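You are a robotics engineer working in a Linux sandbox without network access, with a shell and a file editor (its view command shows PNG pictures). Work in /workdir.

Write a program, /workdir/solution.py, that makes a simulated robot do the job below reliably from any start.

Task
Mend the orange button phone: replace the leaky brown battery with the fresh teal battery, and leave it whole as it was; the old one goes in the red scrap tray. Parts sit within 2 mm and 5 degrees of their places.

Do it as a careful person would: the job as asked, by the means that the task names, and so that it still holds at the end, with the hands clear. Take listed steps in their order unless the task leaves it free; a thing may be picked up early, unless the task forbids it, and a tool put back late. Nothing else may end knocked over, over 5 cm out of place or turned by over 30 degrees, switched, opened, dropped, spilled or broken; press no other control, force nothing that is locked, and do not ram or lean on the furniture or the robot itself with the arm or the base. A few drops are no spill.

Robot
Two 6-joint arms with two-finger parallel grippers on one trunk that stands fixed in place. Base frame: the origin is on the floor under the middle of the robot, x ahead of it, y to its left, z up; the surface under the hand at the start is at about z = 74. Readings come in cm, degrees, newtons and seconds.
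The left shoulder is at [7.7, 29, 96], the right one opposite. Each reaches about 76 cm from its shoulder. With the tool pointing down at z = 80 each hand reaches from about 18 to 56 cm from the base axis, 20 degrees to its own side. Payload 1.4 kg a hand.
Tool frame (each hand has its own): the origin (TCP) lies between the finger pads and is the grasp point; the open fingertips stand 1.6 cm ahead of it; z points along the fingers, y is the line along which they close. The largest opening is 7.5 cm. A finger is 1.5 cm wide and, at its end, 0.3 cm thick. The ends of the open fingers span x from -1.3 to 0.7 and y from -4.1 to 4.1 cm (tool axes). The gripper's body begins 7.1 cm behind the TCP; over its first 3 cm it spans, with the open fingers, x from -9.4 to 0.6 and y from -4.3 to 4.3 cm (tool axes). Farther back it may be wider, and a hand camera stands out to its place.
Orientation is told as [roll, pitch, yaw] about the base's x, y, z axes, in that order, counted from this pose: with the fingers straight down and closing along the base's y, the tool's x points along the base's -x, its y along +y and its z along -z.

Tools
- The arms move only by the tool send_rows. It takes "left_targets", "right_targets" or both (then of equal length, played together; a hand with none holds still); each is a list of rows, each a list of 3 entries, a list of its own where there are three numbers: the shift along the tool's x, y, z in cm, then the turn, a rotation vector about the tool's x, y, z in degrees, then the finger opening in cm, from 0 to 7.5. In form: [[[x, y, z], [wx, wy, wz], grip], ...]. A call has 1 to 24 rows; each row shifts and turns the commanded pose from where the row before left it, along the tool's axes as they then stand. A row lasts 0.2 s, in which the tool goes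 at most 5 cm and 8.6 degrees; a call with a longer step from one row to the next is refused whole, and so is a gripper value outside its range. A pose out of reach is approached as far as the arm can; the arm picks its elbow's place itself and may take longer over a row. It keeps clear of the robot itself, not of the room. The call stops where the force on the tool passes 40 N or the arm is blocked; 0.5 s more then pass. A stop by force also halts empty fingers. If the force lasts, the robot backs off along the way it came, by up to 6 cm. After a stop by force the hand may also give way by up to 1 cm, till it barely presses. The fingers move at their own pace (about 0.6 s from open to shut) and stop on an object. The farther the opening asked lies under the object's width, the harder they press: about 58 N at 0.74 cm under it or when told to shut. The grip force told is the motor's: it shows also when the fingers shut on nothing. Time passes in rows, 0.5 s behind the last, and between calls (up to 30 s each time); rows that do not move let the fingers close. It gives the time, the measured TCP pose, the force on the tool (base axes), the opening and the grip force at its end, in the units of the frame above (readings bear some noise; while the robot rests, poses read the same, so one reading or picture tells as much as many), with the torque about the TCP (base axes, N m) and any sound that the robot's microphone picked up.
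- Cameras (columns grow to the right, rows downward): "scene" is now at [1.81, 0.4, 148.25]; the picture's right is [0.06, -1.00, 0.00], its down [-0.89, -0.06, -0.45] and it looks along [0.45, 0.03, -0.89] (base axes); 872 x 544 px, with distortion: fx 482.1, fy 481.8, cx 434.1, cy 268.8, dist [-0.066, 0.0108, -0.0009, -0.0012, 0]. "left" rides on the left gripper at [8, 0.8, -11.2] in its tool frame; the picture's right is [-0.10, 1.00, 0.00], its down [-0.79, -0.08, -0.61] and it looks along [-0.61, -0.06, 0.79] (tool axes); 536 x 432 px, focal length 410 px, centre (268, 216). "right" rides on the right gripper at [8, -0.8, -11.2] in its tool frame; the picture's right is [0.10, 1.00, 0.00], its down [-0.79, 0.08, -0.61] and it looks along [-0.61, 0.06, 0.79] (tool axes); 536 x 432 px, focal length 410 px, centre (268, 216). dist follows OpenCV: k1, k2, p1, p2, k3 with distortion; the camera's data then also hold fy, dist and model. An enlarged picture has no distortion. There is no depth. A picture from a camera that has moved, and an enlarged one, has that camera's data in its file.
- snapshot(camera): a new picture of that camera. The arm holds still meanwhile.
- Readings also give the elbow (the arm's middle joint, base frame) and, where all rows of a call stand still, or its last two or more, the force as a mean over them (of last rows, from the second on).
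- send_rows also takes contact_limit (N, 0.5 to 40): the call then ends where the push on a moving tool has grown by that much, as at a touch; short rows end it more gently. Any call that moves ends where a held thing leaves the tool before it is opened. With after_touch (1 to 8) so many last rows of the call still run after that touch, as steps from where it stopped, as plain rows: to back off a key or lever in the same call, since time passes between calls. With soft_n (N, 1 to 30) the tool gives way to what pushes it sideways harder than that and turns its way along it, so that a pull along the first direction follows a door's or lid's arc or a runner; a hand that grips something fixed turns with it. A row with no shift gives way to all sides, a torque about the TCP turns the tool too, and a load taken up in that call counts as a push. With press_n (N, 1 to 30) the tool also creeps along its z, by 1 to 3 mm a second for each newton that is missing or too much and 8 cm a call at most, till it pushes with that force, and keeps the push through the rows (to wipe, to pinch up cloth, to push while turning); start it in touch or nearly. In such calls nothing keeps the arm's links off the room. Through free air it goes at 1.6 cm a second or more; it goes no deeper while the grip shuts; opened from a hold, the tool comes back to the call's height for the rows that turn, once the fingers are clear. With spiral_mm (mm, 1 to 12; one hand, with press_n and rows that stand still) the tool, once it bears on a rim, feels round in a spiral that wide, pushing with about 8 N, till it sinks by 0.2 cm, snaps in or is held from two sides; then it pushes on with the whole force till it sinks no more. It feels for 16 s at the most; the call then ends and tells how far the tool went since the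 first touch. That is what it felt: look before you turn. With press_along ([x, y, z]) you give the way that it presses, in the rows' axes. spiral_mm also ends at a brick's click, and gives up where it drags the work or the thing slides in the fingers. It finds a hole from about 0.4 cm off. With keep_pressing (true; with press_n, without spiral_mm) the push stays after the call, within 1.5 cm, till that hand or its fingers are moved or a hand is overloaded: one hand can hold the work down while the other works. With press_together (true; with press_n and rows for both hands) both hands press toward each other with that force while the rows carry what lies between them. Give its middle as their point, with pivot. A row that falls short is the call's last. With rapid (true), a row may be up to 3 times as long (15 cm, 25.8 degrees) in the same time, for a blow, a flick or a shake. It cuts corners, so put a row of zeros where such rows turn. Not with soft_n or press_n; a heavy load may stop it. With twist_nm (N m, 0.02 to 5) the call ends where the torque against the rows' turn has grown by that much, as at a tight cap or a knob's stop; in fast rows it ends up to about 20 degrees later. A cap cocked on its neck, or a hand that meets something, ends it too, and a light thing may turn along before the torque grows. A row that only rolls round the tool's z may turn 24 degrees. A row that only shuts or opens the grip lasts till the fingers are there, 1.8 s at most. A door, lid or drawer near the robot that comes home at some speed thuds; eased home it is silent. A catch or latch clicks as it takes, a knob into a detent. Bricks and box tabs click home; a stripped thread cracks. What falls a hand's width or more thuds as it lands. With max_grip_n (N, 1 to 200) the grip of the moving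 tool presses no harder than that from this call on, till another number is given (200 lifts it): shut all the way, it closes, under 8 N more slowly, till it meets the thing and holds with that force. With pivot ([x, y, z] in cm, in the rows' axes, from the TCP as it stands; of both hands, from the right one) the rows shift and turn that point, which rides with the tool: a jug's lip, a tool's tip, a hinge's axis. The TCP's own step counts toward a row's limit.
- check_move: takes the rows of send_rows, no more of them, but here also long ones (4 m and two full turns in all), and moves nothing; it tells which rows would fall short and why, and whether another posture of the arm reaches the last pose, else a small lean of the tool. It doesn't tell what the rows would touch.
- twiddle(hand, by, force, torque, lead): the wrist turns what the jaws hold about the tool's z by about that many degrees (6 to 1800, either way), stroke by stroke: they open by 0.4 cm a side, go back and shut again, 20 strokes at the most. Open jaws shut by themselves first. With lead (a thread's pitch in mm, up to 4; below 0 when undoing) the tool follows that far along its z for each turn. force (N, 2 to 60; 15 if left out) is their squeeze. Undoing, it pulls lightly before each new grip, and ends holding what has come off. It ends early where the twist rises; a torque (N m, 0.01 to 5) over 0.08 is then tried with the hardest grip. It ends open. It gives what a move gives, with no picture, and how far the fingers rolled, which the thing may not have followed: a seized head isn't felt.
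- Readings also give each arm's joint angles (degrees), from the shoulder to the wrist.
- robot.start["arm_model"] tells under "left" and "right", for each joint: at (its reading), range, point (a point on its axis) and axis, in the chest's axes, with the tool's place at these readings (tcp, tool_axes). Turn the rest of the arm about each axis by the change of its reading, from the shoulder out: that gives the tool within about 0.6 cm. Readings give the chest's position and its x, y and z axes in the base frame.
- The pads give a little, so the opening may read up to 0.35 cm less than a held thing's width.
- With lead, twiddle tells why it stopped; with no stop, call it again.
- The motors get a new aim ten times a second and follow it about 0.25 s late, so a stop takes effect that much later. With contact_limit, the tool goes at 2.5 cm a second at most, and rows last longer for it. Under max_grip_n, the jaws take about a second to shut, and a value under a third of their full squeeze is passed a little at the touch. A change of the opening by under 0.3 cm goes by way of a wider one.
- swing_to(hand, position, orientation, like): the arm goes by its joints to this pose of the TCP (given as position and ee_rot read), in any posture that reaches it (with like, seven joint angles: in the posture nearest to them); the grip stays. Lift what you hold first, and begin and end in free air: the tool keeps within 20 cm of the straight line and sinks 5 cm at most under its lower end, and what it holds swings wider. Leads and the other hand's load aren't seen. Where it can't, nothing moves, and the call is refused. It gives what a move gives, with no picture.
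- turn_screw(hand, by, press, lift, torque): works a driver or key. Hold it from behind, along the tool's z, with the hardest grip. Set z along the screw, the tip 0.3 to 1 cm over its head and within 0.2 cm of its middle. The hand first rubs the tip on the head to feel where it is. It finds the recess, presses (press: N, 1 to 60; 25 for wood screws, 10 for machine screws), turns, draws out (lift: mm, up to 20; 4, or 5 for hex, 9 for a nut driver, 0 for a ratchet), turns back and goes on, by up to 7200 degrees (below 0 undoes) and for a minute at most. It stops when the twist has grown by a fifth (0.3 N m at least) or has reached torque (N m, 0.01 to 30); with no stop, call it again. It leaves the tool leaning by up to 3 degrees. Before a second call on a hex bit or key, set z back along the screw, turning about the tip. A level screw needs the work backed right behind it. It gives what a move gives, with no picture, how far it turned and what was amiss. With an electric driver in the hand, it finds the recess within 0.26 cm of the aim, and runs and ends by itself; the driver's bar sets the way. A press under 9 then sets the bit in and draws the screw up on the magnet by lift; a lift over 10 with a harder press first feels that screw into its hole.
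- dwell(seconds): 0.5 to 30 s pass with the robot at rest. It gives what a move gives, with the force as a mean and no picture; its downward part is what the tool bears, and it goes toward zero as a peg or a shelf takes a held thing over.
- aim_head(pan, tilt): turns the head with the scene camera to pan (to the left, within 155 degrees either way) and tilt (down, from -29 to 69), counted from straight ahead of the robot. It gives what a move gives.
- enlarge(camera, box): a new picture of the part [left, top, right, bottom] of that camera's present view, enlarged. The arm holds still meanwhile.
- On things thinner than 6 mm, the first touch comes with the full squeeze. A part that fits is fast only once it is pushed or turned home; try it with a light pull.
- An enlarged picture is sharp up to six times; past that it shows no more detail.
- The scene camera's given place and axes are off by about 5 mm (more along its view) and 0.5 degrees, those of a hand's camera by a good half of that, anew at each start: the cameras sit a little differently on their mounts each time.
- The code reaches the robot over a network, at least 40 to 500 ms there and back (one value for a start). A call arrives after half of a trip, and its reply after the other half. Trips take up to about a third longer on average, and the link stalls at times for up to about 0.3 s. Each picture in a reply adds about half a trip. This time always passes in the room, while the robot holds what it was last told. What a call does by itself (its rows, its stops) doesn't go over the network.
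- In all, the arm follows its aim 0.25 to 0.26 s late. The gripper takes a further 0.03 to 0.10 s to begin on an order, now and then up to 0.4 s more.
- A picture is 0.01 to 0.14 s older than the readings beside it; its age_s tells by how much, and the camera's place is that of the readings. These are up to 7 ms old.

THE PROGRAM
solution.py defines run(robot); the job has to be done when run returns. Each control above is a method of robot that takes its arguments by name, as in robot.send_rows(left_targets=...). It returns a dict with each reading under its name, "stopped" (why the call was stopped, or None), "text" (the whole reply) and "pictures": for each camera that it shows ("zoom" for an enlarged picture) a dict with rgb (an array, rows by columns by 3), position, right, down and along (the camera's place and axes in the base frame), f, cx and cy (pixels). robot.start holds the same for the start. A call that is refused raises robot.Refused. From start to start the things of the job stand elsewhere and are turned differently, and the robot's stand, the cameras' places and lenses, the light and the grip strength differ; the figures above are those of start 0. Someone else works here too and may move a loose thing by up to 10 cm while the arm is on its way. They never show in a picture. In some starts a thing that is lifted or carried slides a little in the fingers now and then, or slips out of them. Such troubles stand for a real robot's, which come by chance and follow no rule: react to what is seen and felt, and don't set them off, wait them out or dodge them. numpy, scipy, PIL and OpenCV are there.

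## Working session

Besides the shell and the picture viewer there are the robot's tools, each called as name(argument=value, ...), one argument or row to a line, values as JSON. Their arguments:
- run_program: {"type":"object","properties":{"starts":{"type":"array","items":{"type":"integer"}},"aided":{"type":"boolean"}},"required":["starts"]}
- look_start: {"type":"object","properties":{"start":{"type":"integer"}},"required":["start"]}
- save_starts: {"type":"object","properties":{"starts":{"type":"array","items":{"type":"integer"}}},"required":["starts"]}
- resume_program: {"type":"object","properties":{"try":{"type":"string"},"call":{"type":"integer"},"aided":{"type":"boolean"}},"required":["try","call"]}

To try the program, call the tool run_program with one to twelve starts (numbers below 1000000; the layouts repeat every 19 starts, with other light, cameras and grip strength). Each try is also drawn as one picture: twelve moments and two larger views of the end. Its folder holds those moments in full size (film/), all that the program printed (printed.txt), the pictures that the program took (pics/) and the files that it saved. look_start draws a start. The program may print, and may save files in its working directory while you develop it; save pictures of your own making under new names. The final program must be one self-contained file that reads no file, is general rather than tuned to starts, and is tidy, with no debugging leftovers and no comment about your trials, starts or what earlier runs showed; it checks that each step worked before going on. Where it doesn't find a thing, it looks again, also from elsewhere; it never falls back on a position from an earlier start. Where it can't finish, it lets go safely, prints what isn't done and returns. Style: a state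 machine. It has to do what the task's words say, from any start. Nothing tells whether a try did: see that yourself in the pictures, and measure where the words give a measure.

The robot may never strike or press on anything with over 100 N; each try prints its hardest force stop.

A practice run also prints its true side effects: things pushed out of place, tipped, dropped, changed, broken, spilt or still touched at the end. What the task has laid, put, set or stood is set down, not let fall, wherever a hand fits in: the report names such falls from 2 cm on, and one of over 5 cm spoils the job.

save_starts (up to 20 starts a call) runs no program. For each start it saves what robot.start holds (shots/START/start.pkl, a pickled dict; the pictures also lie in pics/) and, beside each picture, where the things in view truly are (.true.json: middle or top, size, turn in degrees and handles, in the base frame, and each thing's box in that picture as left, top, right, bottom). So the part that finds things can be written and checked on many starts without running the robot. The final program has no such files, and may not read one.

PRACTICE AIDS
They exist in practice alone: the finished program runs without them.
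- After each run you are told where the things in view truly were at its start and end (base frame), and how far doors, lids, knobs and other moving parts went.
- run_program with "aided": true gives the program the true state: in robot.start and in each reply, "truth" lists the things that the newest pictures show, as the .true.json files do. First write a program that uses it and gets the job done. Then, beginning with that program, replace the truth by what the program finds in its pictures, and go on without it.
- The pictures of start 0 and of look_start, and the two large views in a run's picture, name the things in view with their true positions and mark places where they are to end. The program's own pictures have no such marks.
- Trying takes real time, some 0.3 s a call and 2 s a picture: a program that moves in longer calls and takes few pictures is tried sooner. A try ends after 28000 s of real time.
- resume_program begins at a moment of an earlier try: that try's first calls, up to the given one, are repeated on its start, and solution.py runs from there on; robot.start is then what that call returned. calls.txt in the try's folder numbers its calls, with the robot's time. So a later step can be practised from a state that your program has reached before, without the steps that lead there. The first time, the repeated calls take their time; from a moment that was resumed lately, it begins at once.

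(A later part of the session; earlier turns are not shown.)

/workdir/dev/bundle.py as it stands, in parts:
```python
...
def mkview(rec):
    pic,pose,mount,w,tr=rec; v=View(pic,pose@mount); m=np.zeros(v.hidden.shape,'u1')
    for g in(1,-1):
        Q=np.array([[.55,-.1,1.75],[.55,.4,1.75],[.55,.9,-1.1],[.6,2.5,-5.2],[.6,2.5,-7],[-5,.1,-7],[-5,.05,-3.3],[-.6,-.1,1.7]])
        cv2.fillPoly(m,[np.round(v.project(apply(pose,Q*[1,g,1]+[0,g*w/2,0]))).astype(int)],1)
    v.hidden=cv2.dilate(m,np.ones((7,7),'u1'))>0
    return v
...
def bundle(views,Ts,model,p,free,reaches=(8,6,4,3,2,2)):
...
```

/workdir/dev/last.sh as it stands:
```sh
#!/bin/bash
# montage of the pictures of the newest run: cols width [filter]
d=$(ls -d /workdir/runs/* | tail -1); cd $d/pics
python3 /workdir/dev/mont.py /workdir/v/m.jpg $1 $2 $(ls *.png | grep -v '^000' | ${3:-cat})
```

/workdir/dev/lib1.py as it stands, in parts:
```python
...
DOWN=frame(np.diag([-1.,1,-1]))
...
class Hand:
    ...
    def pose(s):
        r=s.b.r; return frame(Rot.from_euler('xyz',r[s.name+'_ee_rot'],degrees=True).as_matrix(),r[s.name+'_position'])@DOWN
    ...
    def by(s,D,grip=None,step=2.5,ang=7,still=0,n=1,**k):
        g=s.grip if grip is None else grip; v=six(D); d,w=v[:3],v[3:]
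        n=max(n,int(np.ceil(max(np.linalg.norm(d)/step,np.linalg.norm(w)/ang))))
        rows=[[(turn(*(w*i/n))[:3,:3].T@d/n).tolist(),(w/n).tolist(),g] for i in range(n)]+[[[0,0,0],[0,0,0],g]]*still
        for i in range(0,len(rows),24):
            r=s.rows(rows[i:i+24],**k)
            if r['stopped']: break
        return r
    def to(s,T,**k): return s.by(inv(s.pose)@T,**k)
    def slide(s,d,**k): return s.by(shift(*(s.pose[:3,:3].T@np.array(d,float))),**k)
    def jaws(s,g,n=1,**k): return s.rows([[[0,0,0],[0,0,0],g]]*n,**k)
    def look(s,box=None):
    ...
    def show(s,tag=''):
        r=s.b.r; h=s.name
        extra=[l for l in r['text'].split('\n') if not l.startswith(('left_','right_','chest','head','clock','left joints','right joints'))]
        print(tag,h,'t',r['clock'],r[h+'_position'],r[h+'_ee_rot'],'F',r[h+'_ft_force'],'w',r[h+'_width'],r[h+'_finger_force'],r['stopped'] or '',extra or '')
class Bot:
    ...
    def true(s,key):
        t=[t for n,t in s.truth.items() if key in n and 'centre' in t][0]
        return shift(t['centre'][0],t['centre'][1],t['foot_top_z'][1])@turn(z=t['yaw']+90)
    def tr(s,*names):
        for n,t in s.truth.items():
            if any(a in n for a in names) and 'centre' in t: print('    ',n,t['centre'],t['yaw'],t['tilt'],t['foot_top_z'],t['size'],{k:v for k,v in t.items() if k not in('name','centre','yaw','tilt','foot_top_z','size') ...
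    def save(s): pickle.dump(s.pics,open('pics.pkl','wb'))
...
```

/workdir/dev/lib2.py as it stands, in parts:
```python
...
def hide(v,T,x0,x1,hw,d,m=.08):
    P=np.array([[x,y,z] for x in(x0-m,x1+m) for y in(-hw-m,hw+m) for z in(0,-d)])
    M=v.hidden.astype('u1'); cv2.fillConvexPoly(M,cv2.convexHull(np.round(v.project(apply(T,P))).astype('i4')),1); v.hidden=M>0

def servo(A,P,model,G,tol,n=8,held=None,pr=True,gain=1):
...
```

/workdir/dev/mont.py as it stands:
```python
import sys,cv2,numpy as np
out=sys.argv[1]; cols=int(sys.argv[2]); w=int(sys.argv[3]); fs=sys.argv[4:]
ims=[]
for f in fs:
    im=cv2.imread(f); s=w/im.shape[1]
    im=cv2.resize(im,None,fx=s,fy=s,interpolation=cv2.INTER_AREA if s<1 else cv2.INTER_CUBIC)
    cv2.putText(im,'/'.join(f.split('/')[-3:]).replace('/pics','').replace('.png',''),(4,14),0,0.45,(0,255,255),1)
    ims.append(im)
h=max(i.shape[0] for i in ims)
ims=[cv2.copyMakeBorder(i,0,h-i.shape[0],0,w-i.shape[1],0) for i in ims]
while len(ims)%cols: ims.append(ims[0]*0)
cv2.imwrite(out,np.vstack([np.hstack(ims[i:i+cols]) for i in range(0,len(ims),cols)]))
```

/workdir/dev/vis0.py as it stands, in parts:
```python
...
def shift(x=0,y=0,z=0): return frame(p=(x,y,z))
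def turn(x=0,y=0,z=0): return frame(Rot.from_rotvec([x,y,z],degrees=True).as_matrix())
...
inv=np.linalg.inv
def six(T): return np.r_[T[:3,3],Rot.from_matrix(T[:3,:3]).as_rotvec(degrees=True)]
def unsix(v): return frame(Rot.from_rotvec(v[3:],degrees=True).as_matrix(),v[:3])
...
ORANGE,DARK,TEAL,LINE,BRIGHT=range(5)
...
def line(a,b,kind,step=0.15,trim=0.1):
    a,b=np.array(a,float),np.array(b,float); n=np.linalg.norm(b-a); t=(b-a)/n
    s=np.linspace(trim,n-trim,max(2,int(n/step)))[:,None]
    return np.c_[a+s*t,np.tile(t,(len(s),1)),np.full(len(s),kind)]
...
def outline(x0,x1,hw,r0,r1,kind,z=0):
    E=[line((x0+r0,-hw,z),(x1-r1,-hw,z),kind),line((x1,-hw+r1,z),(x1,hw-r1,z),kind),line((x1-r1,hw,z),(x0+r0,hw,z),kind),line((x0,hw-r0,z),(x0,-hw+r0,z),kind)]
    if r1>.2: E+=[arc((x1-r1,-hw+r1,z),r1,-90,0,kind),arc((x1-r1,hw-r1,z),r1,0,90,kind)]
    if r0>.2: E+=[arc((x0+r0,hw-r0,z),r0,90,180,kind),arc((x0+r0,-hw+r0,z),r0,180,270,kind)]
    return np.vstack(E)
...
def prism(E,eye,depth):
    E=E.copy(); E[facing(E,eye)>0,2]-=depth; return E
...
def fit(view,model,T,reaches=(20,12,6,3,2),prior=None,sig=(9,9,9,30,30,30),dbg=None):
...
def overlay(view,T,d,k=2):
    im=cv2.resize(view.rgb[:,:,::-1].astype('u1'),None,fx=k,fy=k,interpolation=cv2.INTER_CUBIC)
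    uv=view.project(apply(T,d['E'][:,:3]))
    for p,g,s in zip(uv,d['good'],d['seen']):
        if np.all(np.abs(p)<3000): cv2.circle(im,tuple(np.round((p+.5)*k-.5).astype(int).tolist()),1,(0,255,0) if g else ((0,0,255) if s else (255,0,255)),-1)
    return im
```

View /workdir/v/m.jpg

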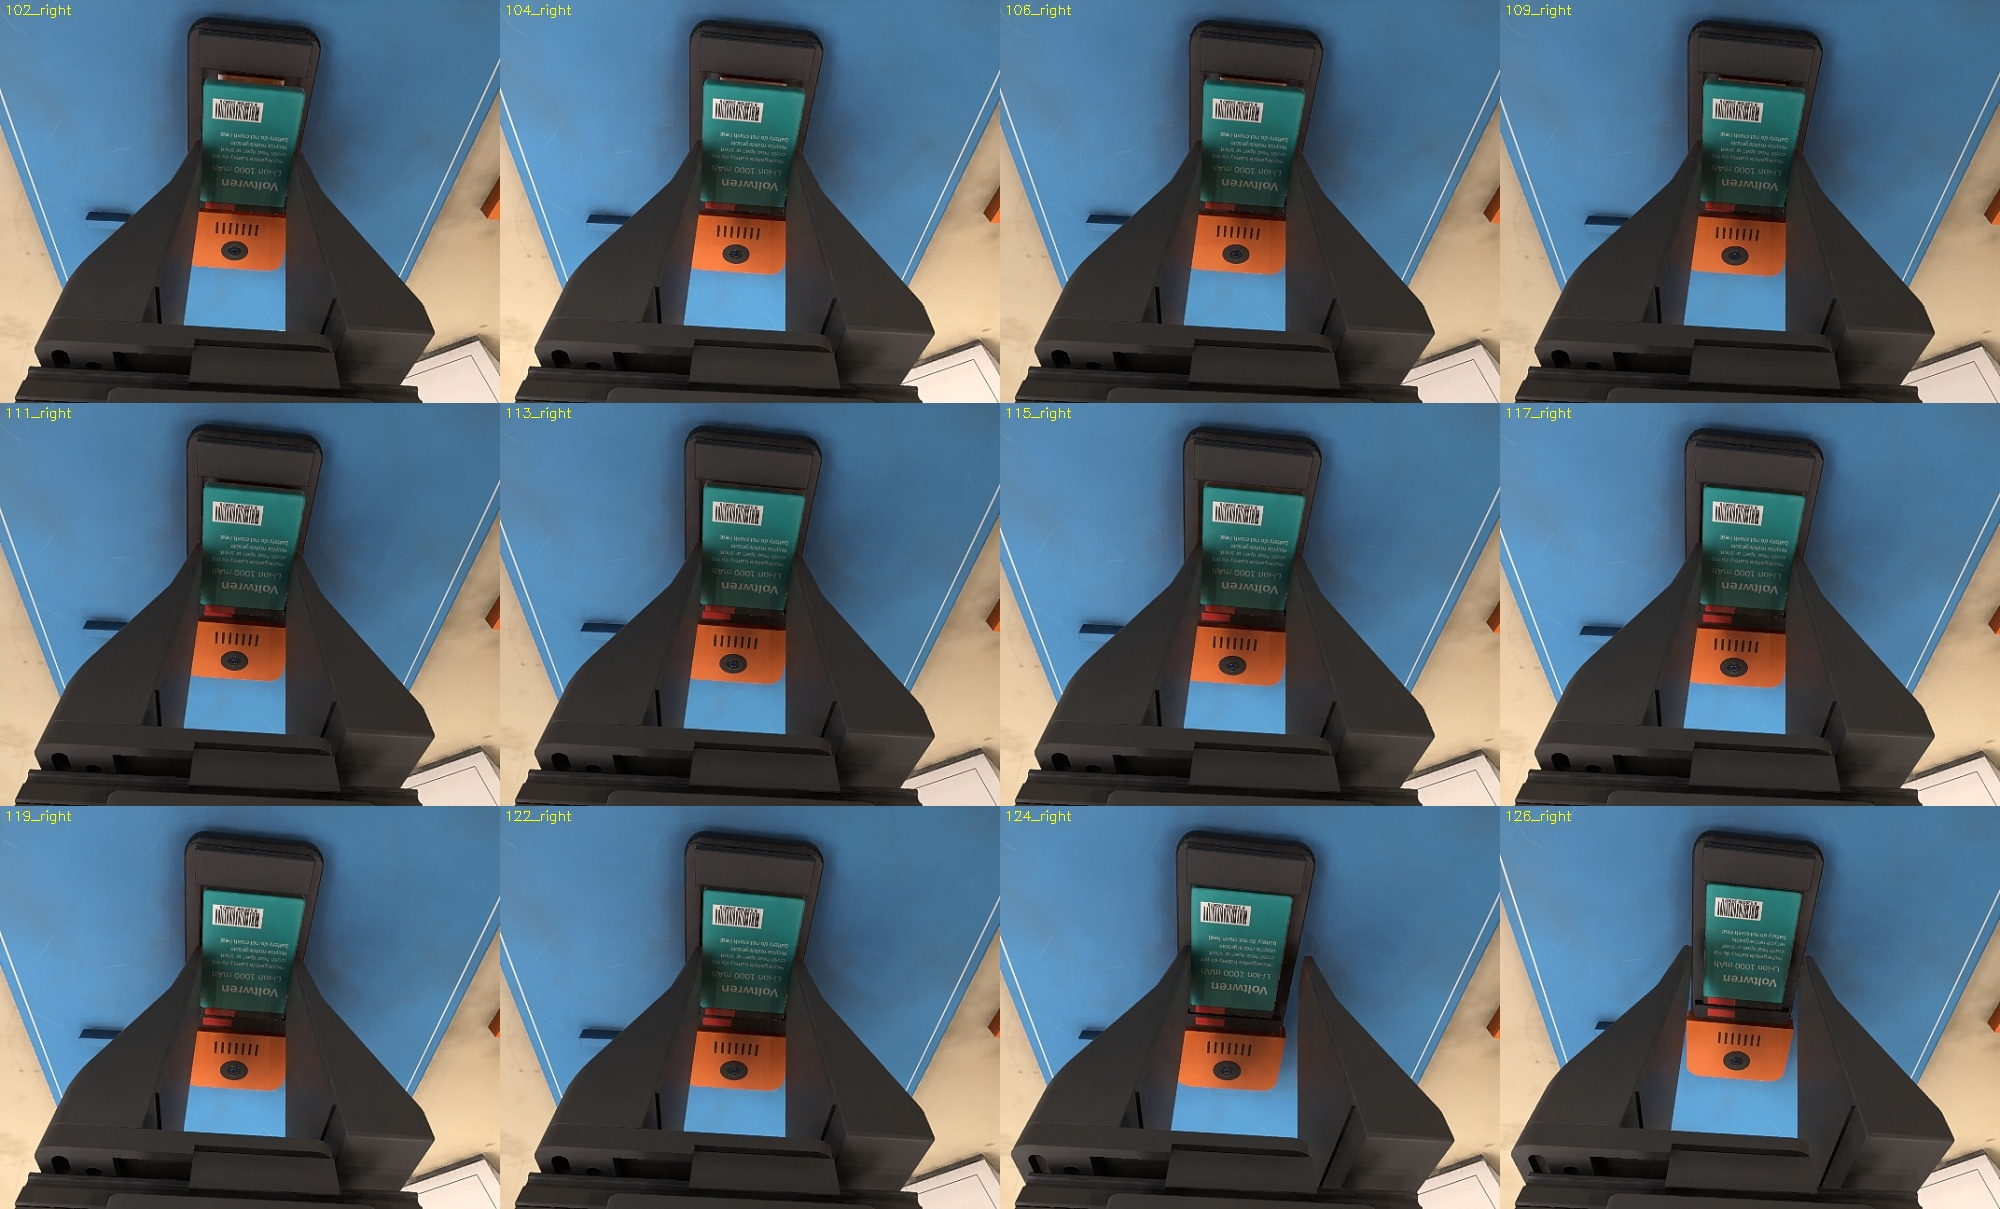

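```bash
cd /workdir; tail -32 runs/013_start0/calls.txt | cut -c1-150; cat > dev/e14.py <<'EOF'
def run(robot):
    b=Bot(robot); A=b.R
    P=shift(37.3,-5.9,75.94)@turn(-.64,2.34,-35)
    X=DOWN@unsix([-0.13,-0.,-1.25,-0.25,0.4,-0.12])
    held=dict(model=battery,X=X,box=(-2.65,2.65,1.7,.55))
    S=shift(-1.44,0,-.21)
    for dx,dy in((.2,0),(-.2,0),(0,.25),(0,-.25),(.3,0),(-.3,0),(0,.4),(-.2,-.2)):
        print('OFFSET',dx,dy)
        P=servo(A,P,phone_open,shift(dx,dy,.85)@S,[.06,.06,.15,1,1,.6],held=held,pr=False)
        P=servo(A,P,phone_open,S,1,0,held=held)
        for i in range(4):
            A.slide(-P[:3,2]*.45,step=.2); P=servo(A,P,phone_open,S,1,0,held=held); print('      F',A.force,b.truth['fresh teal battery']['foot_top_z'],b.truth['orange button phone']['centre'])
        A.slide(P[:3,2]*2,step=.4)
    b.save()
EOF
cat dev/vis0.py dev/lib1.py dev/lib2.py dev/e14.py > solution.py
```

```text
80 75.1 s send_rows
81 75.2 s snapshot
82 76.1 s send_rows
83 76.2 s snapshot
84 77.1 s send_rows
85 77.2 s snapshot
86 78.2 s send_rows
87 78.2 s snapshot
88 79.2 s send_rows
89 79.2 s snapshot
90 80.2 s send_rows
91 80.2 s snapshot
92 81.2 s send_rows
93 81.3 s snapshot
94 82.2 s send_rows
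95 82.3 s snapshot
96 83.2 s send_rows
97 83.3 s snapshot
98 84.2 s send_rows
99 84.3 s snapshot
100 85.2 s send_rows
101 85.3 s snapshot
102 86.2 s send_rows
103 86.3 s snapshot
104 87.2 s send_rows
105 87.3 s snapshot
106 88.2 s send_rows
107 88.3 s snapshot
108 89.8 s send_rows
109 89.9 s snapshot
110 91.3 s send_rows
111 91.3 s snapshot
```

resume_program(
  try="013_start0",
  call=92,
  aided=true,
)

```text
start 0: the program ran to its end; ended at 181 s after 164 calls; force stops 0; side effects: bp cell is still touched; picture: runs/014_start0/film.png
truly, at the start (base frame, cm): orange button phone middle [37.4, -5.7, 75.3], turned -124.0 degrees; fresh teal battery middle [38.5, -13.6, 75.6], turned -122.0 degrees; orange battery cover middle [35.9, -4.7, 75.7], turned -124.0 degrees; scrap top [33.9, 23.1, 74.4], turned -90.0 degrees; red scrap tray middle [33.9, 23.1, 75.5], turned -90.0 degrees; blue repair pad middle [39.2, -6.7, 74.6], turned -122.0 degrees; battery leaflet middle [71.4, -16.7, 87.3], turned -77.0 degrees
truly, at the end (base frame, cm): orange button phone middle [36.4, -4.8, 75.3], turned -123.0 degrees; fresh teal battery middle [35.1, -4.1, 76.7], turned -123.0 degrees; orange battery cover middle [44.0, 7.5, 74.4], turned -124.0 degrees; leaky brown battery middle [27.0, -20.5, 74.3], turned -123.0 degrees; scrap top [33.9, 23.1, 74.4], turned -90.0 degrees; blue repair pad middle [39.2, -6.7, 74.6], turned -122.0 degrees; red scrap tray middle [33.9, 23.1, 75.5], turned -90.0 degrees; battery leaflet middle [71.4, -16.7, 87.3], turned -77.0 degrees
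7  0.03] 1.0 0.76 [-0.23 -0.   -1.13 -0.74 -4.38 -0.02]
      F [1.1 0.6 3.7] [75.7, 76.5] [36.6, -4.9, 75.3]
   err [ 0.49  0.3   0.47  0.76 -2.24 -0.03] 1.0 0.72 [-0.23 -0.   -1.13 -0.73 -4.53 -0.04]
      F [-1.6  0.4  4.7] [75.7, 76.5] [36.6, -4.9, 75.3]
   err [ 0.43  0.38  0.39  0.94 -3.43 -0.07] 1.0 0.75 [-0.25 -0.   -1.11 -0.84 -5.8   0.05]
      F [-0.8 -0.1  5. ] [75.5, 76.5] [36.7, -4.9, 75.3]
OFFSET -0.3 0
   err [-0.25 -0.04  0.78 -0.03 -0.03 -0.04] 1.0 0.83 [-0.2  -0.   -1.2  -1.11 -7.27  0.05]
   err [-0.25 -0.06  0.48  0.05 -0.02 -0.15] 1.0 0.83 [-0.2  -0.   -1.2  -1.08 -7.22  0.02]
      F [ 0.5  0.8 -0.3] [75.9, 76.5] [36.7, -4.9, 75.3]
   err [-0.28 -0.02  0.45  0.02  0.19 -0.16] 1.0 0.83 [-0.21 -0.   -1.2  -1.12 -7.26  0.03]
      F [-2.7 -1.6  2.3] [75.8, 76.4] [36.7, -4.9, 75.3]
   err [-0.33  0.01  0.37  0.27  0.89 -0.12] 1.0 0.78 [-0.2  -0.   -1.2  -1.14 -6.85  0.04]
      F [0.9 0.  3. ] [75.7, 76.4] [36.7, -4.9, 75.3]
   err [-0.25  0.03 -0.    0.24  3.21 -0.02] 1.0 0.66 [-0.1  -0.01 -1.28 -1.04 -4.77  0.17]
      F [-0.5 -0.7  4.7] [75.3, 76.4] [36.7, -4.8, 75.3]
OFFSET 0 0.4
   err [-0.04  0.4   0.82 -0.33  0.12 -0.  ] 1.0 0.99 [-0.21 -0.01 -1.09 -1.52 -1.82  0.1 ]
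   err [-0.01  0.51  0.86 -0.14  0.08 -0.  ] 1.0 0.93 [-0.21 -0.01 -1.1  -1.46 -1.74  0.08]
      F [-0.9 -0.7 -0.2] [76.2, 76.8] [36.7, -4.9, 75.3]
   err [ 0.09  0.78  0.67  0.42 -0.11  0.02] 1.0 0.95 [-0.2  -0.01 -1.1  -1.42 -1.75  0.12]
      F [-0.1  0.3  1.6] [76.0, 76.6] [36.7, -4.9, 75.3]
   err [0.03 0.82 0.13 0.54 0.14 0.01] 1.0 0.94 [-0.2  -0.01 -1.1  -1.34 -1.73  0.05]
      F [ 1.6  0.5 -0.4] [75.5, 76.1] [36.7, -4.9, 75.3]
   err [ 0.03  0.83  0.12  0.68  0.1  -0.02] 1.0 0.95 [-0.2  -0.01 -1.1  -1.3  -1.73  0.05]
      F [ 0.8 -0.2  2.6] [75.5, 76.1] [36.7, -4.9, 75.3]
OFFSET -0.2 -0.2
   err [-0.24 -0.15  0.86  0.41 -0.    0.12] 1.0 0.94 [-0.22 -0.   -1.07 -1.31 -1.61  0.07]
   err [-0.21 -0.1   0.69  0.78 -0.15  0.15] 1.0 0.92 [-0.22 -0.   -1.07 -1.28 -1.59  0.07]
      F [0.6 0.4 0.1] [76.0, 76.6] [36.6, -4.8, 75.3]
   err [-0.15 -0.01  0.46  1.21 -0.3   0.1 ] 1.0 0.9 [-0.21 -0.01 -1.09 -1.22 -1.66  0.01]
      F [ 0.2 -0.1 -0.1] [75.8, 76.4] [36.6, -4.8, 75.3]
   err [ 0.    0.01  0.08  1.29 -0.34  0.34] 1.0 0.88 [-0.2  -0.01 -1.11 -1.12 -1.67 -0.02]
      F [-1.   0.5  0.5] [75.4, 76.1] [36.5, -4.8, 75.3]
   err [ 0.02  0.06  0.05  1.4  -0.48  0.29] 1.0 0.94 [-0.19 -0.01 -1.11 -1.01 -1.72 -0.02]
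      F [0.8 1.1 3.8] [75.4, 76.1] [36.5, -4.8, 75.3]
```

```bash
cd /workdir; cat $(ls -d runs/* | tail -1)/printed.txt | cut -c1-220
```

```text
calib left [ 0.    0.03  0.22 -0.09 -0.08  0.07] 0.9920634920634921
calib right [ 0.28 -0.17  0.11 -0.11 -0.05  0.02] 0.9603174603174603
OFFSET 0.2 0
   err [ 0.2  -0.01  0.98  0.12  0.11 -0.17] 1.0 0.9 [-0.2  -0.   -1.04 -0.68  0.31  0.02]
   err [ 0.22  0.08  0.87  0.36 -0.11 -0.13] 1.0 0.83 [-0.2   0.   -1.03 -0.79  0.19  0.02]
      F [ 0.2 -0.4 -0.1] [76.2, 76.8] [36.9, -5.1, 75.3]
   err [ 0.09  0.14  0.64  0.61 -0.14 -0.06] 1.0 0.93 [-0.21 -0.   -1.03 -0.86  0.27 -0.  ]
      F [ 0.6 -0.7  1.1] [76.0, 76.6] [36.9, -5.1, 75.3]
   err [ 0.05  0.14  0.23  0.51 -0.04 -0.09] 1.0 0.82 [-0.22 -0.   -1.02 -0.91  0.37 -0.03]
      F [ 0.1 -0.2  0.3] [75.6, 76.2] [36.9, -5.1, 75.3]
   err [ 0.05  0.14  0.11  0.53  0.02 -0.04] 0.99 0.96 [-0.22 -0.   -1.02 -0.92  0.45 -0.01]
      F [-0.1 -0.4  3.1] [75.4, 76.0] [36.9, -5.1, 75.3]
OFFSET -0.2 0
   err [-0.23  0.05  0.85 -0.02 -0.09 -0.09] 1.0 0.9 [-0.21 -0.   -1.02 -0.96  0.35 -0.06]
   err [-0.16  0.    0.51  0.15 -0.1  -0.15] 1.0 0.9 [-0.2  -0.   -1.03 -0.87  0.36 -0.06]
      F [-0.3  0.8  0.8] [75.9, 76.4] [36.9, -5.1, 75.3]
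   err [-0.02  0.01  0.08  0.12 -0.08  0.01] 1.0 0.83 [-0.2  -0.   -1.04 -0.76  0.39 -0.05]
      F [ 0.2 -0.7  1.8] [75.5, 76.0] [36.8, -5.0, 75.3]
   err [-0.02  0.01  0.08  0.16 -0.04  0.05] 1.0 0.82 [-0.2  -0.   -1.04 -0.7   0.39 -0.03]
      F [0.6 0.6 3.9] [75.4, 76.0] [36.8, -5.0, 75.3]
   err [-0.02  0.01  0.07  0.22  0.02  0.05] 1.0 0.83 [-0.2  -0.   -1.05 -0.64  0.37 -0.03]
      F [-1.2 -0.5  6.1] [75.4, 76.0] [36.8, -5.0, 75.3]
OFFSET 0 0.25
   err [-0.06  0.27  0.83 -0.11  0.31  0.08] 1.0 0.97 [-0.23 -0.   -1.   -1.    0.44 -0.02]
   err [-0.02  0.19  0.48 -0.3   0.42  0.03] 1.0 0.91 [-0.22 -0.   -1.01 -0.95  0.48 -0.05]
      F [-1.7 -2.4  0.6] [75.8, 76.4] [36.7, -5.0, 75.3]
   err [ 0.04  0.27  0.19 -0.13  0.36  0.07] 1.0 0.84 [-0.23 -0.   -1.01 -1.05  0.44  0.01]
      F [-0.8 -1.4  2.2] [75.5, 76.1] [36.7, -5.0, 75.3]
   err [ 0.04  0.27  0.19 -0.16  0.37  0.11] 1.0 0.85 [-0.23 -0.   -1.   -1.14  0.47  0.03]
      F [-0.9 -0.5  4.6] [75.5, 76.1] [36.7, -5.0, 75.3]
   err [ 0.03  0.29  0.2  -0.04  0.45  0.02] 1.0 0.83 [-0.24  0.   -0.98 -1.15  0.55 -0.03]
      F [-1.2 -0.4  5.4] [75.5, 76.1] [36.7, -5.0, 75.3]
OFFSET 0 -0.25
   err [-0.06 -0.23  0.81  0.08  0.   -0.07] 1.0 0.99 [-0.24 -0.   -0.98 -1.1   0.47 -0.02]
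   err [-0.08 -0.32  0.51  0.38  0.   -0.19] 1.0 0.92 [-0.22 -0.   -1.01 -0.92  0.55 -0.11]
      F [-0.3  0.   0.3] [75.8, 76.4] [36.7, -5.0, 75.3]
   err [-0.03 -0.29  0.22  0.65 -0.1  -0.14] 0.99 0.9 [-0.21 -0.   -1.02 -0.8   0.49 -0.13]
      F [-1.2 -0.6  0.8] [75.6, 76.2] [36.7, -5.0, 75.3]
   err [-0.03 -0.3   0.14  0.59 -0.15 -0.12] 1.0 0.82 [-0.21 -0.   -1.03 -0.71  0.46 -0.1 ]
      F [-0.9 -0.6  3. ] [75.5, 76.1] [36.7, -5.0, 75.3]
   err [-0.03 -0.3   0.14  0.64 -0.12 -0.09] 1.0 0.81 [-0.2  -0.   -1.03 -0.65  0.42 -0.09]
      F [-1.3 -1.5  6. ] [75.5, 76.1] [36.7, -5.0, 75.3]
OFFSET 0.3 0
   err [ 0.37  0.01  0.74  0.1  -1.48 -0.02] 1.0 0.76 [-0.26 -0.   -1.08 -0.69 -3.75 -0.  ]
   err [ 0.43  0.03  0.48  0.1  -1.86 -0.01] 1.0 0.74 [-0.24 -0.   -1.11 -0.71 -4.12 -0.03]
      F [-0.3  0.3  1.8] [75.7, 76.4] [36.6, -4.9, 75.3]
   err [ 0.47  0.17  0.47  0.37 -2.07  0.03] 1.0 0.76 [-0.23 -0.   -1.13 -0.74 -4.38 -0.02]
      F [1.1 0.6 3.7] [75.7, 76.5] [36.6, -4.9, 75.3]
   err [ 0.49  0.3   0.47  0.76 -2.24 -0.03] 1.0 0.72 [-0.23 -0.   -1.13 -0.73 -4.53 -0.04]
      F [-1.6  0.4  4.7] [75.7, 76.5] [36.6, -4.9, 75.3]
   err [ 0.43  0.38  0.39  0.94 -3.43 -0.07] 1.0 0.75 [-0.25 -0.   -1.11 -0.84 -5.8   0.05]
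      F [-0.8 -0.1  5. ] [75.5, 76.5] [36.7, -4.9, 75.3]
OFFSET -0.3 0
   err [-0.25 -0.04  0.78 -0.03 -0.03 -0.04] 1.0 0.83 [-0.2  -0.   -1.2  -1.11 -7.27  0.05]
   err [-0.25 -0.06  0.48  0.05 -0.02 -0.15] 1.0 0.83 [-0.2  -0.   -1.2  -1.08 -7.22  0.02]
      F [ 0.5  0.8 -0.3] [75.9, 76.5] [36.7, -4.9, 75.3]
   err [-0.28 -0.02  0.45  0.02  0.19 -0.16] 1.0 0.83 [-0.21 -0.   -1.2  -1.12 -7.26  0.03]
      F [-2.7 -1.6  2.3] [75.8, 76.4] [36.7, -4.9, 75.3]
   err [-0.33  0.01  0.37  0.27  0.89 -0.12] 1.0 0.78 [-0.2  -0.   -1.2  -1.14 -6.85  0.04]
      F [0.9 0.  3. ] [75.7, 76.4] [36.7, -4.9, 75.3]
   err [-0.25  0.03 -0.    0.24  3.21 -0.02] 1.0 0.66 [-0.1  -0.01 -1.28 -1.04 -4.77  0.17]
      F [-0.5 -0.7  4.7] [75.3, 76.4] [36.7, -4.8, 75.3]
OFFSET 0 0.4
   err [-0.04  0.4   0.82 -0.33  0.12 -0.  ] 1.0 0.99 [-0.21 -0.01 -1.09 -1.52 -1.82  0.1 ]
   err [-0.01  0.51  0.86 -0.14  0.08 -0.  ] 1.0 0.93 [-0.21 -0.01 -1.1  -1.46 -1.74  0.08]
      F [-0.9 -0.7 -0.2] [76.2, 76.8] [36.7, -4.9, 75.3]
   err [ 0.09  0.78  0.67  0.42 -0.11  0.02] 1.0 0.95 [-0.2  -0.01 -1.1  -1.42 -1.75  0.12]
      F [-0.1  0.3  1.6] [76.0, 76.6] [36.7, -4.9, 75.3]
   err [0.03 0.82 0.13 0.54 0.14 0.01] 1.0 0.94 [-0.2  -0.01 -1.1  -1.34 -1.73  0.05]
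      F [ 1.6  0.5 -0.4] [75.5, 76.1] [36.7, -4.9, 75.3]
   err [ 0.03  0.83  0.12  0.68  0.1  -0.02] 1.0 0.95 [-0.2  -0.01 -1.1  -1.3  -1.73  0.05]
      F [ 0.8 -0.2  2.6] [75.5, 76.1] [36.7, -4.9, 75.3]
OFFSET -0.2 -0.2
   err [-0.24 -0.15  0.86  0.41 -0.    0.12] 1.0 0.94 [-0.22 -0.   -1.07 -1.31 -1.61  0.07]
   err [-0.21 -0.1   0.69  0.78 -0.15  0.15] 1.0 0.92 [-0.22 -0.   -1.07 -1.28 -1.59  0.07]
      F [0.6 0.4 0.1] [76.0, 76.6] [36.6, -4.8, 75.3]
   err [-0.15 -0.01  0.46  1.21 -0.3   0.1 ] 1.0 0.9 [-0.21 -0.01 -1.09 -1.22 -1.66  0.01]
      F [ 0.2 -0.1 -0.1] [75.8, 76.4] [36.6, -4.8, 75.3]
   err [ 0.    0.01  0.08  1.29 -0.34  0.34] 1.0 0.88 [-0.2  -0.01 -1.11 -1.12 -1.67 -0.02]
      F [-1.   0.5  0.5] [75.4, 76.1] [36.5, -4.8, 75.3]
   err [ 0.02  0.06  0.05  1.4  -0.48  0.29] 1.0 0.94 [-0.19 -0.01 -1.11 -1.01 -1.72 -0.02]
      F [0.8 1.1 3.8] [75.4, 76.1] [36.5, -4.8, 75.3]
```

```bash
cd /workdir; cat >> dev/lib2.py <<'EOF'
def cover(eye):
    R=[line((x,-1.1,0),(x,1.1,0),LINE) for x in ()]
    return np.vstack([prism(outline(-3.8,3.8,2.4,.7,0,ORANGE),eye,0.77)]+R)
EOF
cat > dev/e15.py <<'EOF'
def run(robot):
    b=Bot(robot); A=b.R
    P=shift(37.3,-5.9,75.94)@turn(-.64,2.34,-35)
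    P,q=fit(A.look(),phone_open,P,reaches=(20,12,6,3,2),sig=(2,2,1,3,3,5))
    v=A.look(); B,q=fit(v,battery,P@shift(-1.44,0,-.21),reaches=(6,3,2),sig=(.2,.2,.2,2,2,2)); print('battery in phone',six(inv(P)@B),q)
    A.jaws(0.1,3,max_grip_n=20)
    A.by(shift(0,0,1)); A.jaws(0.1,10,press_n=15); A.show('press'); b.tr('teal','phone')
    A.slide([0,0,4]); A.jaws(7.5,3)
    v=A.look(); P,q=fit(v,phone_open,P,reaches=(20,12,6,3,2),sig=(2,2,1,3,3,5)); B,q=fit(v,battery,P@shift(-1.44,0,-.21),reaches=(6,3,2),sig=(.2,.2,.2,2,2,2)); print('battery in phone',six(inv(P)@B),q)
    A.slide([-8,-18,12]); A=b.L
    C=shift(44.1,7.6,74.75)@turn(z=-33); G=shift(0,0,-.45)@DOWN@shift(0,0,-1.6)
    A.to(C@shift(0,0,3.5)@G,grip=6.2)
    C,q=fit(A.look(),cover,C,reaches=(40,30,20,12,6,3,2),sig=(2,2,1,3,3,5)); print(six(C),q)
    C=servo(A,C,cover,shift(0,0,.9)@G,[.3,.2,.3,1,1,1])
    C=servo(A,C,cover,G,[.2,.15,.1,1,1,1])
    A.jaws(0,6,max_grip_n=25); A.show('shut'); b.tr('cover')
    C,q=fit(A.look(),cover,C,reaches=(12,6,3,2),sig=(.3,.3,.3,2,2,2)); X=inv(A.pose)@C; print(six(inv(DOWN)@X),q)
    held=dict(model=cover,X=X,box=(-3.8,3.8,2.4,.77))
    A.slide([0,0,4],step=.5)
    P=b.true('phone'); S=shift(-1.8,0,0)
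    A.to(P@shift(1.5,0,3.2)@S@inv(X))
    v=A.look(); hide(v,A.pose@X,*held['box']); P,q=fit(v,phone_open,P,reaches=(40,30,20,12,6,3,2),sig=(2,2,1,3,3,5)); print(six(P),q)
    P=servo(A,P,phone_open,shift(0,0,2)@S,[.2,.2,.3,1,1,.6],held=held)
    P=servo(A,P,phone_open,shift(-.05,0,1.0)@S,[.08,.08,.15,1,1,.5],held=held)
    for i in range(9):
        A.slide(-P[:3,2]*(.2 if i<5 else .7)); A.show('down'); P=servo(A,P,phone_open,S,1,0,held=held); b.tr('cover','phone')
    b.save()
EOF
cat dev/vis0.py dev/lib1.py dev/lib2.py dev/e15.py > solution.py
```

```text
(no output)
```

resume_program(
  try="013_start0",
  call=111,
  aided=true,
)

```text
start 0: the program ran to its end; ended at 144 s after 75 calls; force stops 0; side effects: bp cover is still touched; picture: runs/015_start0/film.png
truly, at the start (base frame, cm): orange button phone middle [37.4, -5.7, 75.3], turned -124.0 degrees; fresh teal battery middle [38.5, -13.6, 75.6], turned -122.0 degrees; orange battery cover middle [35.9, -4.7, 75.7], turned -124.0 degrees; scrap top [33.9, 23.1, 74.4], turned -90.0 degrees; red scrap tray middle [33.9, 23.1, 75.5], turned -90.0 degrees; blue repair pad middle [39.2, -6.7, 74.6], turned -122.0 degrees; battery leaflet middle [71.4, -16.7, 87.3], turned -77.0 degrees
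truly, at the end (base frame, cm): orange button phone middle [37.1, -5.2, 75.3], turned -124.0 degrees; orange battery cover middle [36.4, -4.8, 76.3], turned -123.0 degrees; leaky brown battery middle [27.0, -20.5, 74.3], turned -123.0 degrees; blue repair pad middle [39.2, -6.7, 74.6], turned -122.0 degrees; red scrap tray middle [33.9, 23.1, 75.5], turned -90.0 degrees; battery leaflet middle [71.4, -16.7, 87.3], turned -77.0 degrees
, 77.4] [4.8, 7.6, 0.8] 
down left t 137.8 [36.58, -5.83, 78.12] [-0.5, 4.4, -32.4] F [3.3, -4.0, 4.7] w 4.74 24.3  
   err [-0.35 -0.11  1.37  0.28 -4.08  1.26] 0.41 0.7 [-0.02  0.   -0.85  0.32 -2.61 -0.18]
     orange button phone [37.2, -5.2, 75.3] -124.0 0 [74.6, 76.1] [4.8, 11.2, 1.5] 
     orange battery cover [36.6, -5.0, 76.6] -123.0 2 [76.0, 77.1] [4.8, 7.6, 0.8] 
down left t 138.8 [36.54, -5.71, 78.09] [-0.5, 4.6, -32.4] F [-0.9, 2.0, 4.8] w 4.76 24.4  
   err [-0.32 -0.19  1.38  0.62 -4.63  1.73] 0.37 0.76 [-0.01  0.   -0.85  0.38 -3.44 -0.13]
     orange button phone [37.2, -5.2, 75.3] -124.0 0 [74.6, 76.1] [4.8, 11.2, 1.5] 
     orange battery cover [36.6, -5.0, 76.6] -123.0 2 [76.0, 77.1] [4.8, 7.6, 0.8] 
down left t 139.7 [36.55, -5.69, 77.99] [-0.5, 4.7, -32.3] F [-2.9, 2.6, 4.9] w 4.74 24.2  
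   err [-0.31 -0.31  1.26  1.46 -5.59  2.7 ] 0.41 0.77 [-0.02  0.   -0.86  0.42 -4.33 -0.1 ]
     orange button phone [37.2, -5.2, 75.3] -124.0 0 [74.6, 76.1] [4.8, 11.2, 1.5] 
     orange battery cover [36.6, -4.9, 76.5] -123.0 2 [76.0, 77.0] [4.8, 7.6, 0.8] 
down left t 140.7 [36.52, -5.79, 77.85] [-0.6, 4.4, -32.4] F [3.2, -4.7, 5.9] w 4.74 23.5  
   err [-0.24 -0.73  0.87  2.71 -7.24  4.25] 0.49 0.64 [-0.   -0.   -0.9   0.54 -5.28 -0.41]
     orange button phone [37.1, -5.2, 75.3] -124.0 0 [74.6, 76.1] [4.8, 11.2, 1.5] 
     orange battery cover [36.6, -4.9, 76.3] -123.0 2 [75.8, 76.8] [4.8, 7.6, 0.8] 
down left t 141.7 [36.5, -5.71, 77.8] [-0.6, 4.2, -32.4] F [4.0, -3.4, 7.8] w 4.74 23.8  
   err [-0.19 -0.76  0.7   3.61 -8.54  4.81] 0.48 0.66 [ 0.   -0.01 -0.91  0.58 -5.95 -0.43]
     orange button phone [37.1, -5.2, 75.3] -124.0 0 [74.6, 76.1] [4.8, 11.2, 1.5] 
     orange battery cover [36.5, -4.9, 76.3] -123.0 2 [75.8, 76.8] [4.8, 7.6, 0.8] 
down left t 142.7 [36.4, -5.73, 77.71] [-0.6, 4.3, -32.4] F [1.8, -1.7, 11.0] w 4.74 23.5  
   err [-0.14 -0.75  0.56  4.03 -9.67  5.24] 0.47 0.71 [-0.   -0.   -0.89  0.56 -6.62 -0.3 ]
     orange button phone [37.1, -5.2, 75.3] -124.0 0 [74.6, 76.1] [4.8, 11.2, 1.5] 
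     orange battery cover [36.5, -4.8, 76.3] -123.0 2 [75.8, 76.8] [4.8, 7.6, 0.8] 
down left t 143.6 [36.31, -5.76, 77.71] [-0.7, 4.1, -32.4] F [3.2, -2.9, 13.2] w 4.75 24.5  
   err [ -0.13  -0.73   0.49   4.2  -10.29   5.28] 0.48 0.72 [-0.01  0.   -0.89  0.59 -6.96 -0.23]
     orange button phone [37.1, -5.2, 75.3] -124.0 0 [74.6, 76.1] [4.8, 11.2, 1.5] 
     orange battery cover [36.4, -4.8, 76.3] -123.0 2 [75.8, 76.8] [4.8, 7.6, 0.8]
```

```bash
cd /workdir; cat $(ls -d runs/* | tail -1)/printed.txt | cut -c1-220; dev/last.sh 4 500 'sed -n 5~2p'
```

```text
calib left [-0.05  0.05  0.15 -0.09 -0.11  0.06] 1.0
calib right [ 0.34 -0.16 -0.02 -0.18 -0.1   0.01] 0.9365079365079365
battery in phone [-1.39  0.02 -0.1   0.12 -0.91  1.07] 0.48
press right t 98.6 [36.38, -4.96, 77.71] [-1.1, 1.7, -34.7] F [-0.9, -2.6, 12.3] w 0.0 44.9  
     orange button phone [36.9, -5.0, 75.3] -123.0 0 [74.6, 76.1] [4.8, 11.2, 1.5] 
     fresh teal battery [36.1, -4.4, 75.9] -121.0 7 [75.3, 76.4] [3.4, 5.3, 0.6] 
battery in phone [-1.21 -0.03  0.07  0.2  -5.56  0.28] 0.9375
[ 44.06   6.93  74.86   0.54  -1.27 -33.15] 0.98125
   err [-0.33  1.01  2.74  1.33  0.77 -0.35] 0.98
   err [ 0.2  -0.1  -0.06  0.01  0.23  0.26] 0.99
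   err [ 0.2  -0.09  0.83  0.05  0.24  0.26] 0.99
   err [ 0.13 -0.06 -0.02 -0.01  0.01  0.23] 0.99
shut left t 112.5 [43.86, 6.79, 75.85] [1.2, -1.1, -33.0] F [-0.6, 0.4, -0.6] w 4.76 24.1  
     orange battery cover [43.9, 7.4, 74.4] -124.0 0 [74.0, 74.8] [4.8, 7.6, 0.8] 
[ 0.03  0.   -0.9  -0.12 -0.23 -0.08] 1.0
[ 38.41  -6.71  76.36  -0.02   0.08 -32.34] 0.9629629629629629
   err [-0.6   0.95  1.88 -0.1  -2.37 -0.61] 0.94 0.96 [ 0.01  0.01 -0.88 -0.07 -0.2  -0.05]
   err [-0.31  0.08  0.57  0.21 -6.72  0.02] 0.96 0.71 [-0.    0.01 -0.83  0.01 -0.81  0.07]
   err [-0.5   0.05  0.16  0.26 -4.23 -0.18] 0.62 0.79 [-0.    0.   -0.85  0.06 -0.52 -0.07]
   err [-0.54  0.13  0.23  0.09 -4.32 -0.28] 0.64 0.81 [-0.    0.   -0.85  0.04 -0.43 -0.09]
   err [-0.55  0.    0.24 -0.28 -4.16 -0.57] 0.62 0.81 [-0.01  0.   -0.85  0.07 -0.43 -0.1 ]
   err [-0.69  0.06 -0.06 -0.18 -3.2  -0.38] 0.52 0.82 [-0.01  0.   -0.84  0.04 -0.46 -0.12]
   err [-0.73  0.01  0.13  0.07 -3.67 -0.06] 0.59 0.77 [-0.01  0.   -0.84  0.05 -0.47 -0.1 ]
   err [-0.66  0.01  0.15  0.16 -3.83 -0.36] 0.61 0.8 [-0.    0.   -0.85  0.11 -0.43 -0.14]
   err [-0.66 -0.    0.13  0.27 -3.92 -0.26] 0.6 0.8 [-0.    0.   -0.84  0.17 -0.42 -0.13]
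   err [-0.61 -0.01  1.12  0.56 -4.01  0.03] 0.59 0.8 [-0.    0.   -0.84  0.21 -0.42 -0.13]
   err [-0.66 -0.01  0.93  0.25 -3.85  0.01] 0.5 0.81 [-0.01  0.   -0.84  0.2  -0.47 -0.06]
   err [-0.67 -0.06  0.95  0.09 -3.65  0.12] 0.52 0.81 [-0.01  0.   -0.84  0.16 -0.46 -0.06]
   err [-0.64 -0.06  0.85 -0.17 -3.73 -0.13] 0.5 0.79 [-0.01  0.   -0.84  0.19 -0.46 -0.08]
   err [-0.12 -0.1   0.76 -0.47 -1.56 -0.1 ] 0.49 0.79 [-0.01  0.   -0.84  0.22 -0.48 -0.07]
   err [-0.63 -0.12  0.77 -0.57 -4.16 -0.03] 0.5 0.79 [-0.01  0.   -0.84  0.23 -0.47 -0.08]
   err [-0.64 -0.13  0.77 -0.49 -4.26  0.07] 0.47 0.79 [-0.01  0.   -0.84  0.2  -0.52 -0.07]
   err [-0.68 -0.12  0.82 -0.3  -3.94  0.17] 0.42 0.8 [-0.01  0.   -0.84  0.2  -0.53 -0.07]
   err [-0.3  -0.13  0.67 -0.45 -2.82  0.21] 0.38 0.8 [-0.01  0.   -0.84  0.21 -0.64 -0.08]
down left t 135.8 [36.73, -5.91, 78.34] [-0.6, 4.3, -32.4] F [1.7, -1.8, 3.9] w 4.76 24.2  
   err [-0.43 -0.02  1.66 -0.32 -2.84  0.48] 0.39 0.81 [-0.01  0.   -0.84  0.2  -0.71 -0.06]
     orange button phone [37.2, -5.2, 75.3] -124.0 0 [74.6, 76.1] [4.8, 11.2, 1.5] 
     orange battery cover [36.7, -5.1, 76.8] -123.0 5 [76.0, 77.5] [4.8, 7.6, 0.8] 
down left t 136.8 [36.65, -5.86, 78.27] [-0.5, 4.4, -32.4] F [1.0, -0.6, 4.5] w 4.74 24.7  
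   err [-0.39 -0.07  1.56  0.01 -3.18  0.82] 0.36 0.83 [-0.01  0.   -0.84  0.29 -1.34 -0.07]
     orange button phone [37.2, -5.2, 75.3] -124.0 0 [74.6, 76.1] [4.8, 11.2, 1.5] 
     orange battery cover [36.7, -5.0, 76.7] -123.0 5 [76.0, 77.4] [4.8, 7.6, 0.8] 
down left t 137.8 [36.58, -5.83, 78.12] [-0.5, 4.4, -32.4] F [3.3, -4.0, 4.7] w 4.74 24.3  
   err [-0.35 -0.11  1.37  0.28 -4.08  1.26] 0.41 0.7 [-0.02  0.   -0.85  0.32 -2.61 -0.18]
     orange button phone [37.2, -5.2, 75.3] -124.0 0 [74.6, 76.1] [4.8, 11.2, 1.5] 
     orange battery cover [36.6, -5.0, 76.6] -123.0 2 [76.0, 77.1] [4.8, 7.6, 0.8] 
down left t 138.8 [36.54, -5.71, 78.09] [-0.5, 4.6, -32.4] F [-0.9, 2.0, 4.8] w 4.76 24.4  
   err [-0.32 -0.19  1.38  0.62 -4.63  1.73] 0.37 0.76 [-0.01  0.   -0.85  0.38 -3.44 -0.13]
     orange button phone [37.2, -5.2, 75.3] -124.0 0 [74.6, 76.1] [4.8, 11.2, 1.5] 
     orange battery cover [36.6, -5.0, 76.6] -123.0 2 [76.0, 77.1] [4.8, 7.6, 0.8] 
down left t 139.7 [36.55, -5.69, 77.99] [-0.5, 4.7, -32.3] F [-2.9, 2.6, 4.9] w 4.74 24.2  
   err [-0.31 -0.31  1.26  1.46 -5.59  2.7 ] 0.41 0.77 [-0.02  0.   -0.86  0.42 -4.33 -0.1 ]
     orange button phone [37.2, -5.2, 75.3] -124.0 0 [74.6, 76.1] [4.8, 11.2, 1.5] 
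     orange battery cover [36.6, -4.9, 76.5] -123.0 2 [76.0, 77.0] [4.8, 7.6, 0.8] 
down left t 140.7 [36.52, -5.79, 77.85] [-0.6, 4.4, -32.4] F [3.2, -4.7, 5.9] w 4.74 23.5  
   err [-0.24 -0.73  0.87  2.71 -7.24  4.25] 0.49 0.64 [-0.   -0.   -0.9   0.54 -5.28 -0.41]
     orange button phone [37.1, -5.2, 75.3] -124.0 0 [74.6, 76.1] [4.8, 11.2, 1.5] 
     orange battery cover [36.6, -4.9, 76.3] -123.0 2 [75.8, 76.8] [4.8, 7.6, 0.8] 
down left t 141.7 [36.5, -5.71, 77.8] [-0.6, 4.2, -32.4] F [4.0, -3.4, 7.8] w 4.74 23.8  
   err [-0.19 -0.76  0.7   3.61 -8.54  4.81] 0.48 0.66 [ 0.   -0.01 -0.91  0.58 -5.95 -0.43]
     orange button phone [37.1, -5.2, 75.3] -124.0 0 [74.6, 76.1] [4.8, 11.2, 1.5] 
     orange battery cover [36.5, -4.9, 76.3] -123.0 2 [75.8, 76.8] [4.8, 7.6, 0.8] 
down left t 142.7 [36.4, -5.73, 77.71] [-0.6, 4.3, -32.4] F [1.8, -1.7, 11.0] w 4.74 23.5  
   err [-0.14 -0.75  0.56  4.03 -9.67  5.24] 0.47 0.71 [-0.   -0.   -0.89  0.56 -6.62 -0.3 ]
     orange button phone [37.1, -5.2, 75.3] -124.0 0 [74.6, 76.1] [4.8, 11.2, 1.5] 
     orange battery cover [36.5, -4.8, 76.3] -123.0 2 [75.8, 76.8] [4.8, 7.6, 0.8] 
down left t 143.6 [36.31, -5.76, 77.71] [-0.7, 4.1, -32.4] F [3.2, -2.9, 13.2] w 4.75 24.5  
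   err [ -0.13  -0.73   0.49   4.2  -10.29   5.28] 0.48 0.72 [-0.01  0.   -0.89  0.59 -6.96 -0.23]
     orange button phone [37.1, -5.2, 75.3] -124.0 0 [74.6, 76.1] [4.8, 11.2, 1.5] 
     orange battery cover [36.4, -4.8, 76.3] -123.0 2 [75.8, 76.8] [4.8, 7.6, 0.8] 
```

View /workdir/v/m.jpg

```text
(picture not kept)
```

```bash
cd /workdir; cat > dev/t7.py <<'EOF'
exec(open('dev/bundle.py').read()); exec(open('dev/lib2.py').read())
pics=pickle.load(open('runs/015_start0/pics.pkl','rb'))
X=DOWN@unsix([0.01,0.01,-0.88,-0.07,-0.2,-0.05]); ims=[]
P0=shift(37.3,-6.1,76.4)@turn(0,0,-32.3)
for i in (12,13,14,18,24,30,34,38):
    v=mkview(pics[i]); pose=pics[i][1]
    d={}; C,q=fit(v,cover,pose@X,reaches=(6,3,2),sig=(.1,.1,.1,1,1,1),dbg=d); hide(v,C,-3.8,3.8,2.4,.77)
    d2={}; P,q2=fit(v,phone_open,P0,reaches=(20,12,6,3,2),sig=(1,1,.2,.5,.5,2),dbg=d2); print(i,six(P),q2,d2['sd'],pics[i][4]['orange button phone']['centre'])
    im=overlay(v,P,d2); ims.append(im[:700,250:850])
cv2.imwrite('v/m.jpg',np.vstack([np.hstack(ims[i:i+4]) for i in(0,4)]))
EOF
python3 dev/t7.py
```

```text
12 [ 37.01  -6.06  76.37   0.03  -0.14 -32.59] 0.9857142857142858 [0.04 0.01 0.04 0.23 0.23 0.12] [36.9, -5.0, 75.3]
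13 [ 37.05  -6.08  76.37   0.02  -0.14 -32.6 ] 0.9857142857142858 [0.04 0.01 0.04 0.23 0.23 0.12] [36.9, -5.0, 75.3]
14 [ 37.02  -6.07  76.38   0.02  -0.13 -32.59] 0.9857142857142858 [0.04 0.01 0.04 0.23 0.23 0.11] [36.9, -5.0, 75.3]
18 [ 37.06  -6.03  76.4   -0.02  -0.14 -32.58] 0.9866666666666667 [0.04 0.01 0.04 0.23 0.23 0.11] [36.9, -5.0, 75.3]
24 [ 37.14  -6.01  76.38   0.02  -0.12 -32.62] 0.9743589743589743 [0.04 0.01 0.04 0.23 0.24 0.11] [37.0, -5.1, 75.3]
30 [ 37.15  -6.07  76.41   0.02  -0.09 -32.73] 0.946236559139785 [0.04 0.01 0.04 0.23 0.23 0.12] [37.2, -5.2, 75.3]
34 [ 37.14  -6.04  76.35   0.01  -0.09 -32.72] 0.9489795918367347 [0.03 0.01 0.03 0.23 0.23 0.13] [37.1, -5.2, 75.3]Traceback (most recent call last):
  File "/workdir/dev/t7.py", line 6, in <module>
    v=mkview(pics[i]); pose=pics[i][1]
             ~~~~^^^
IndexError: list index out of range
```

View /workdir/v/m.jpg

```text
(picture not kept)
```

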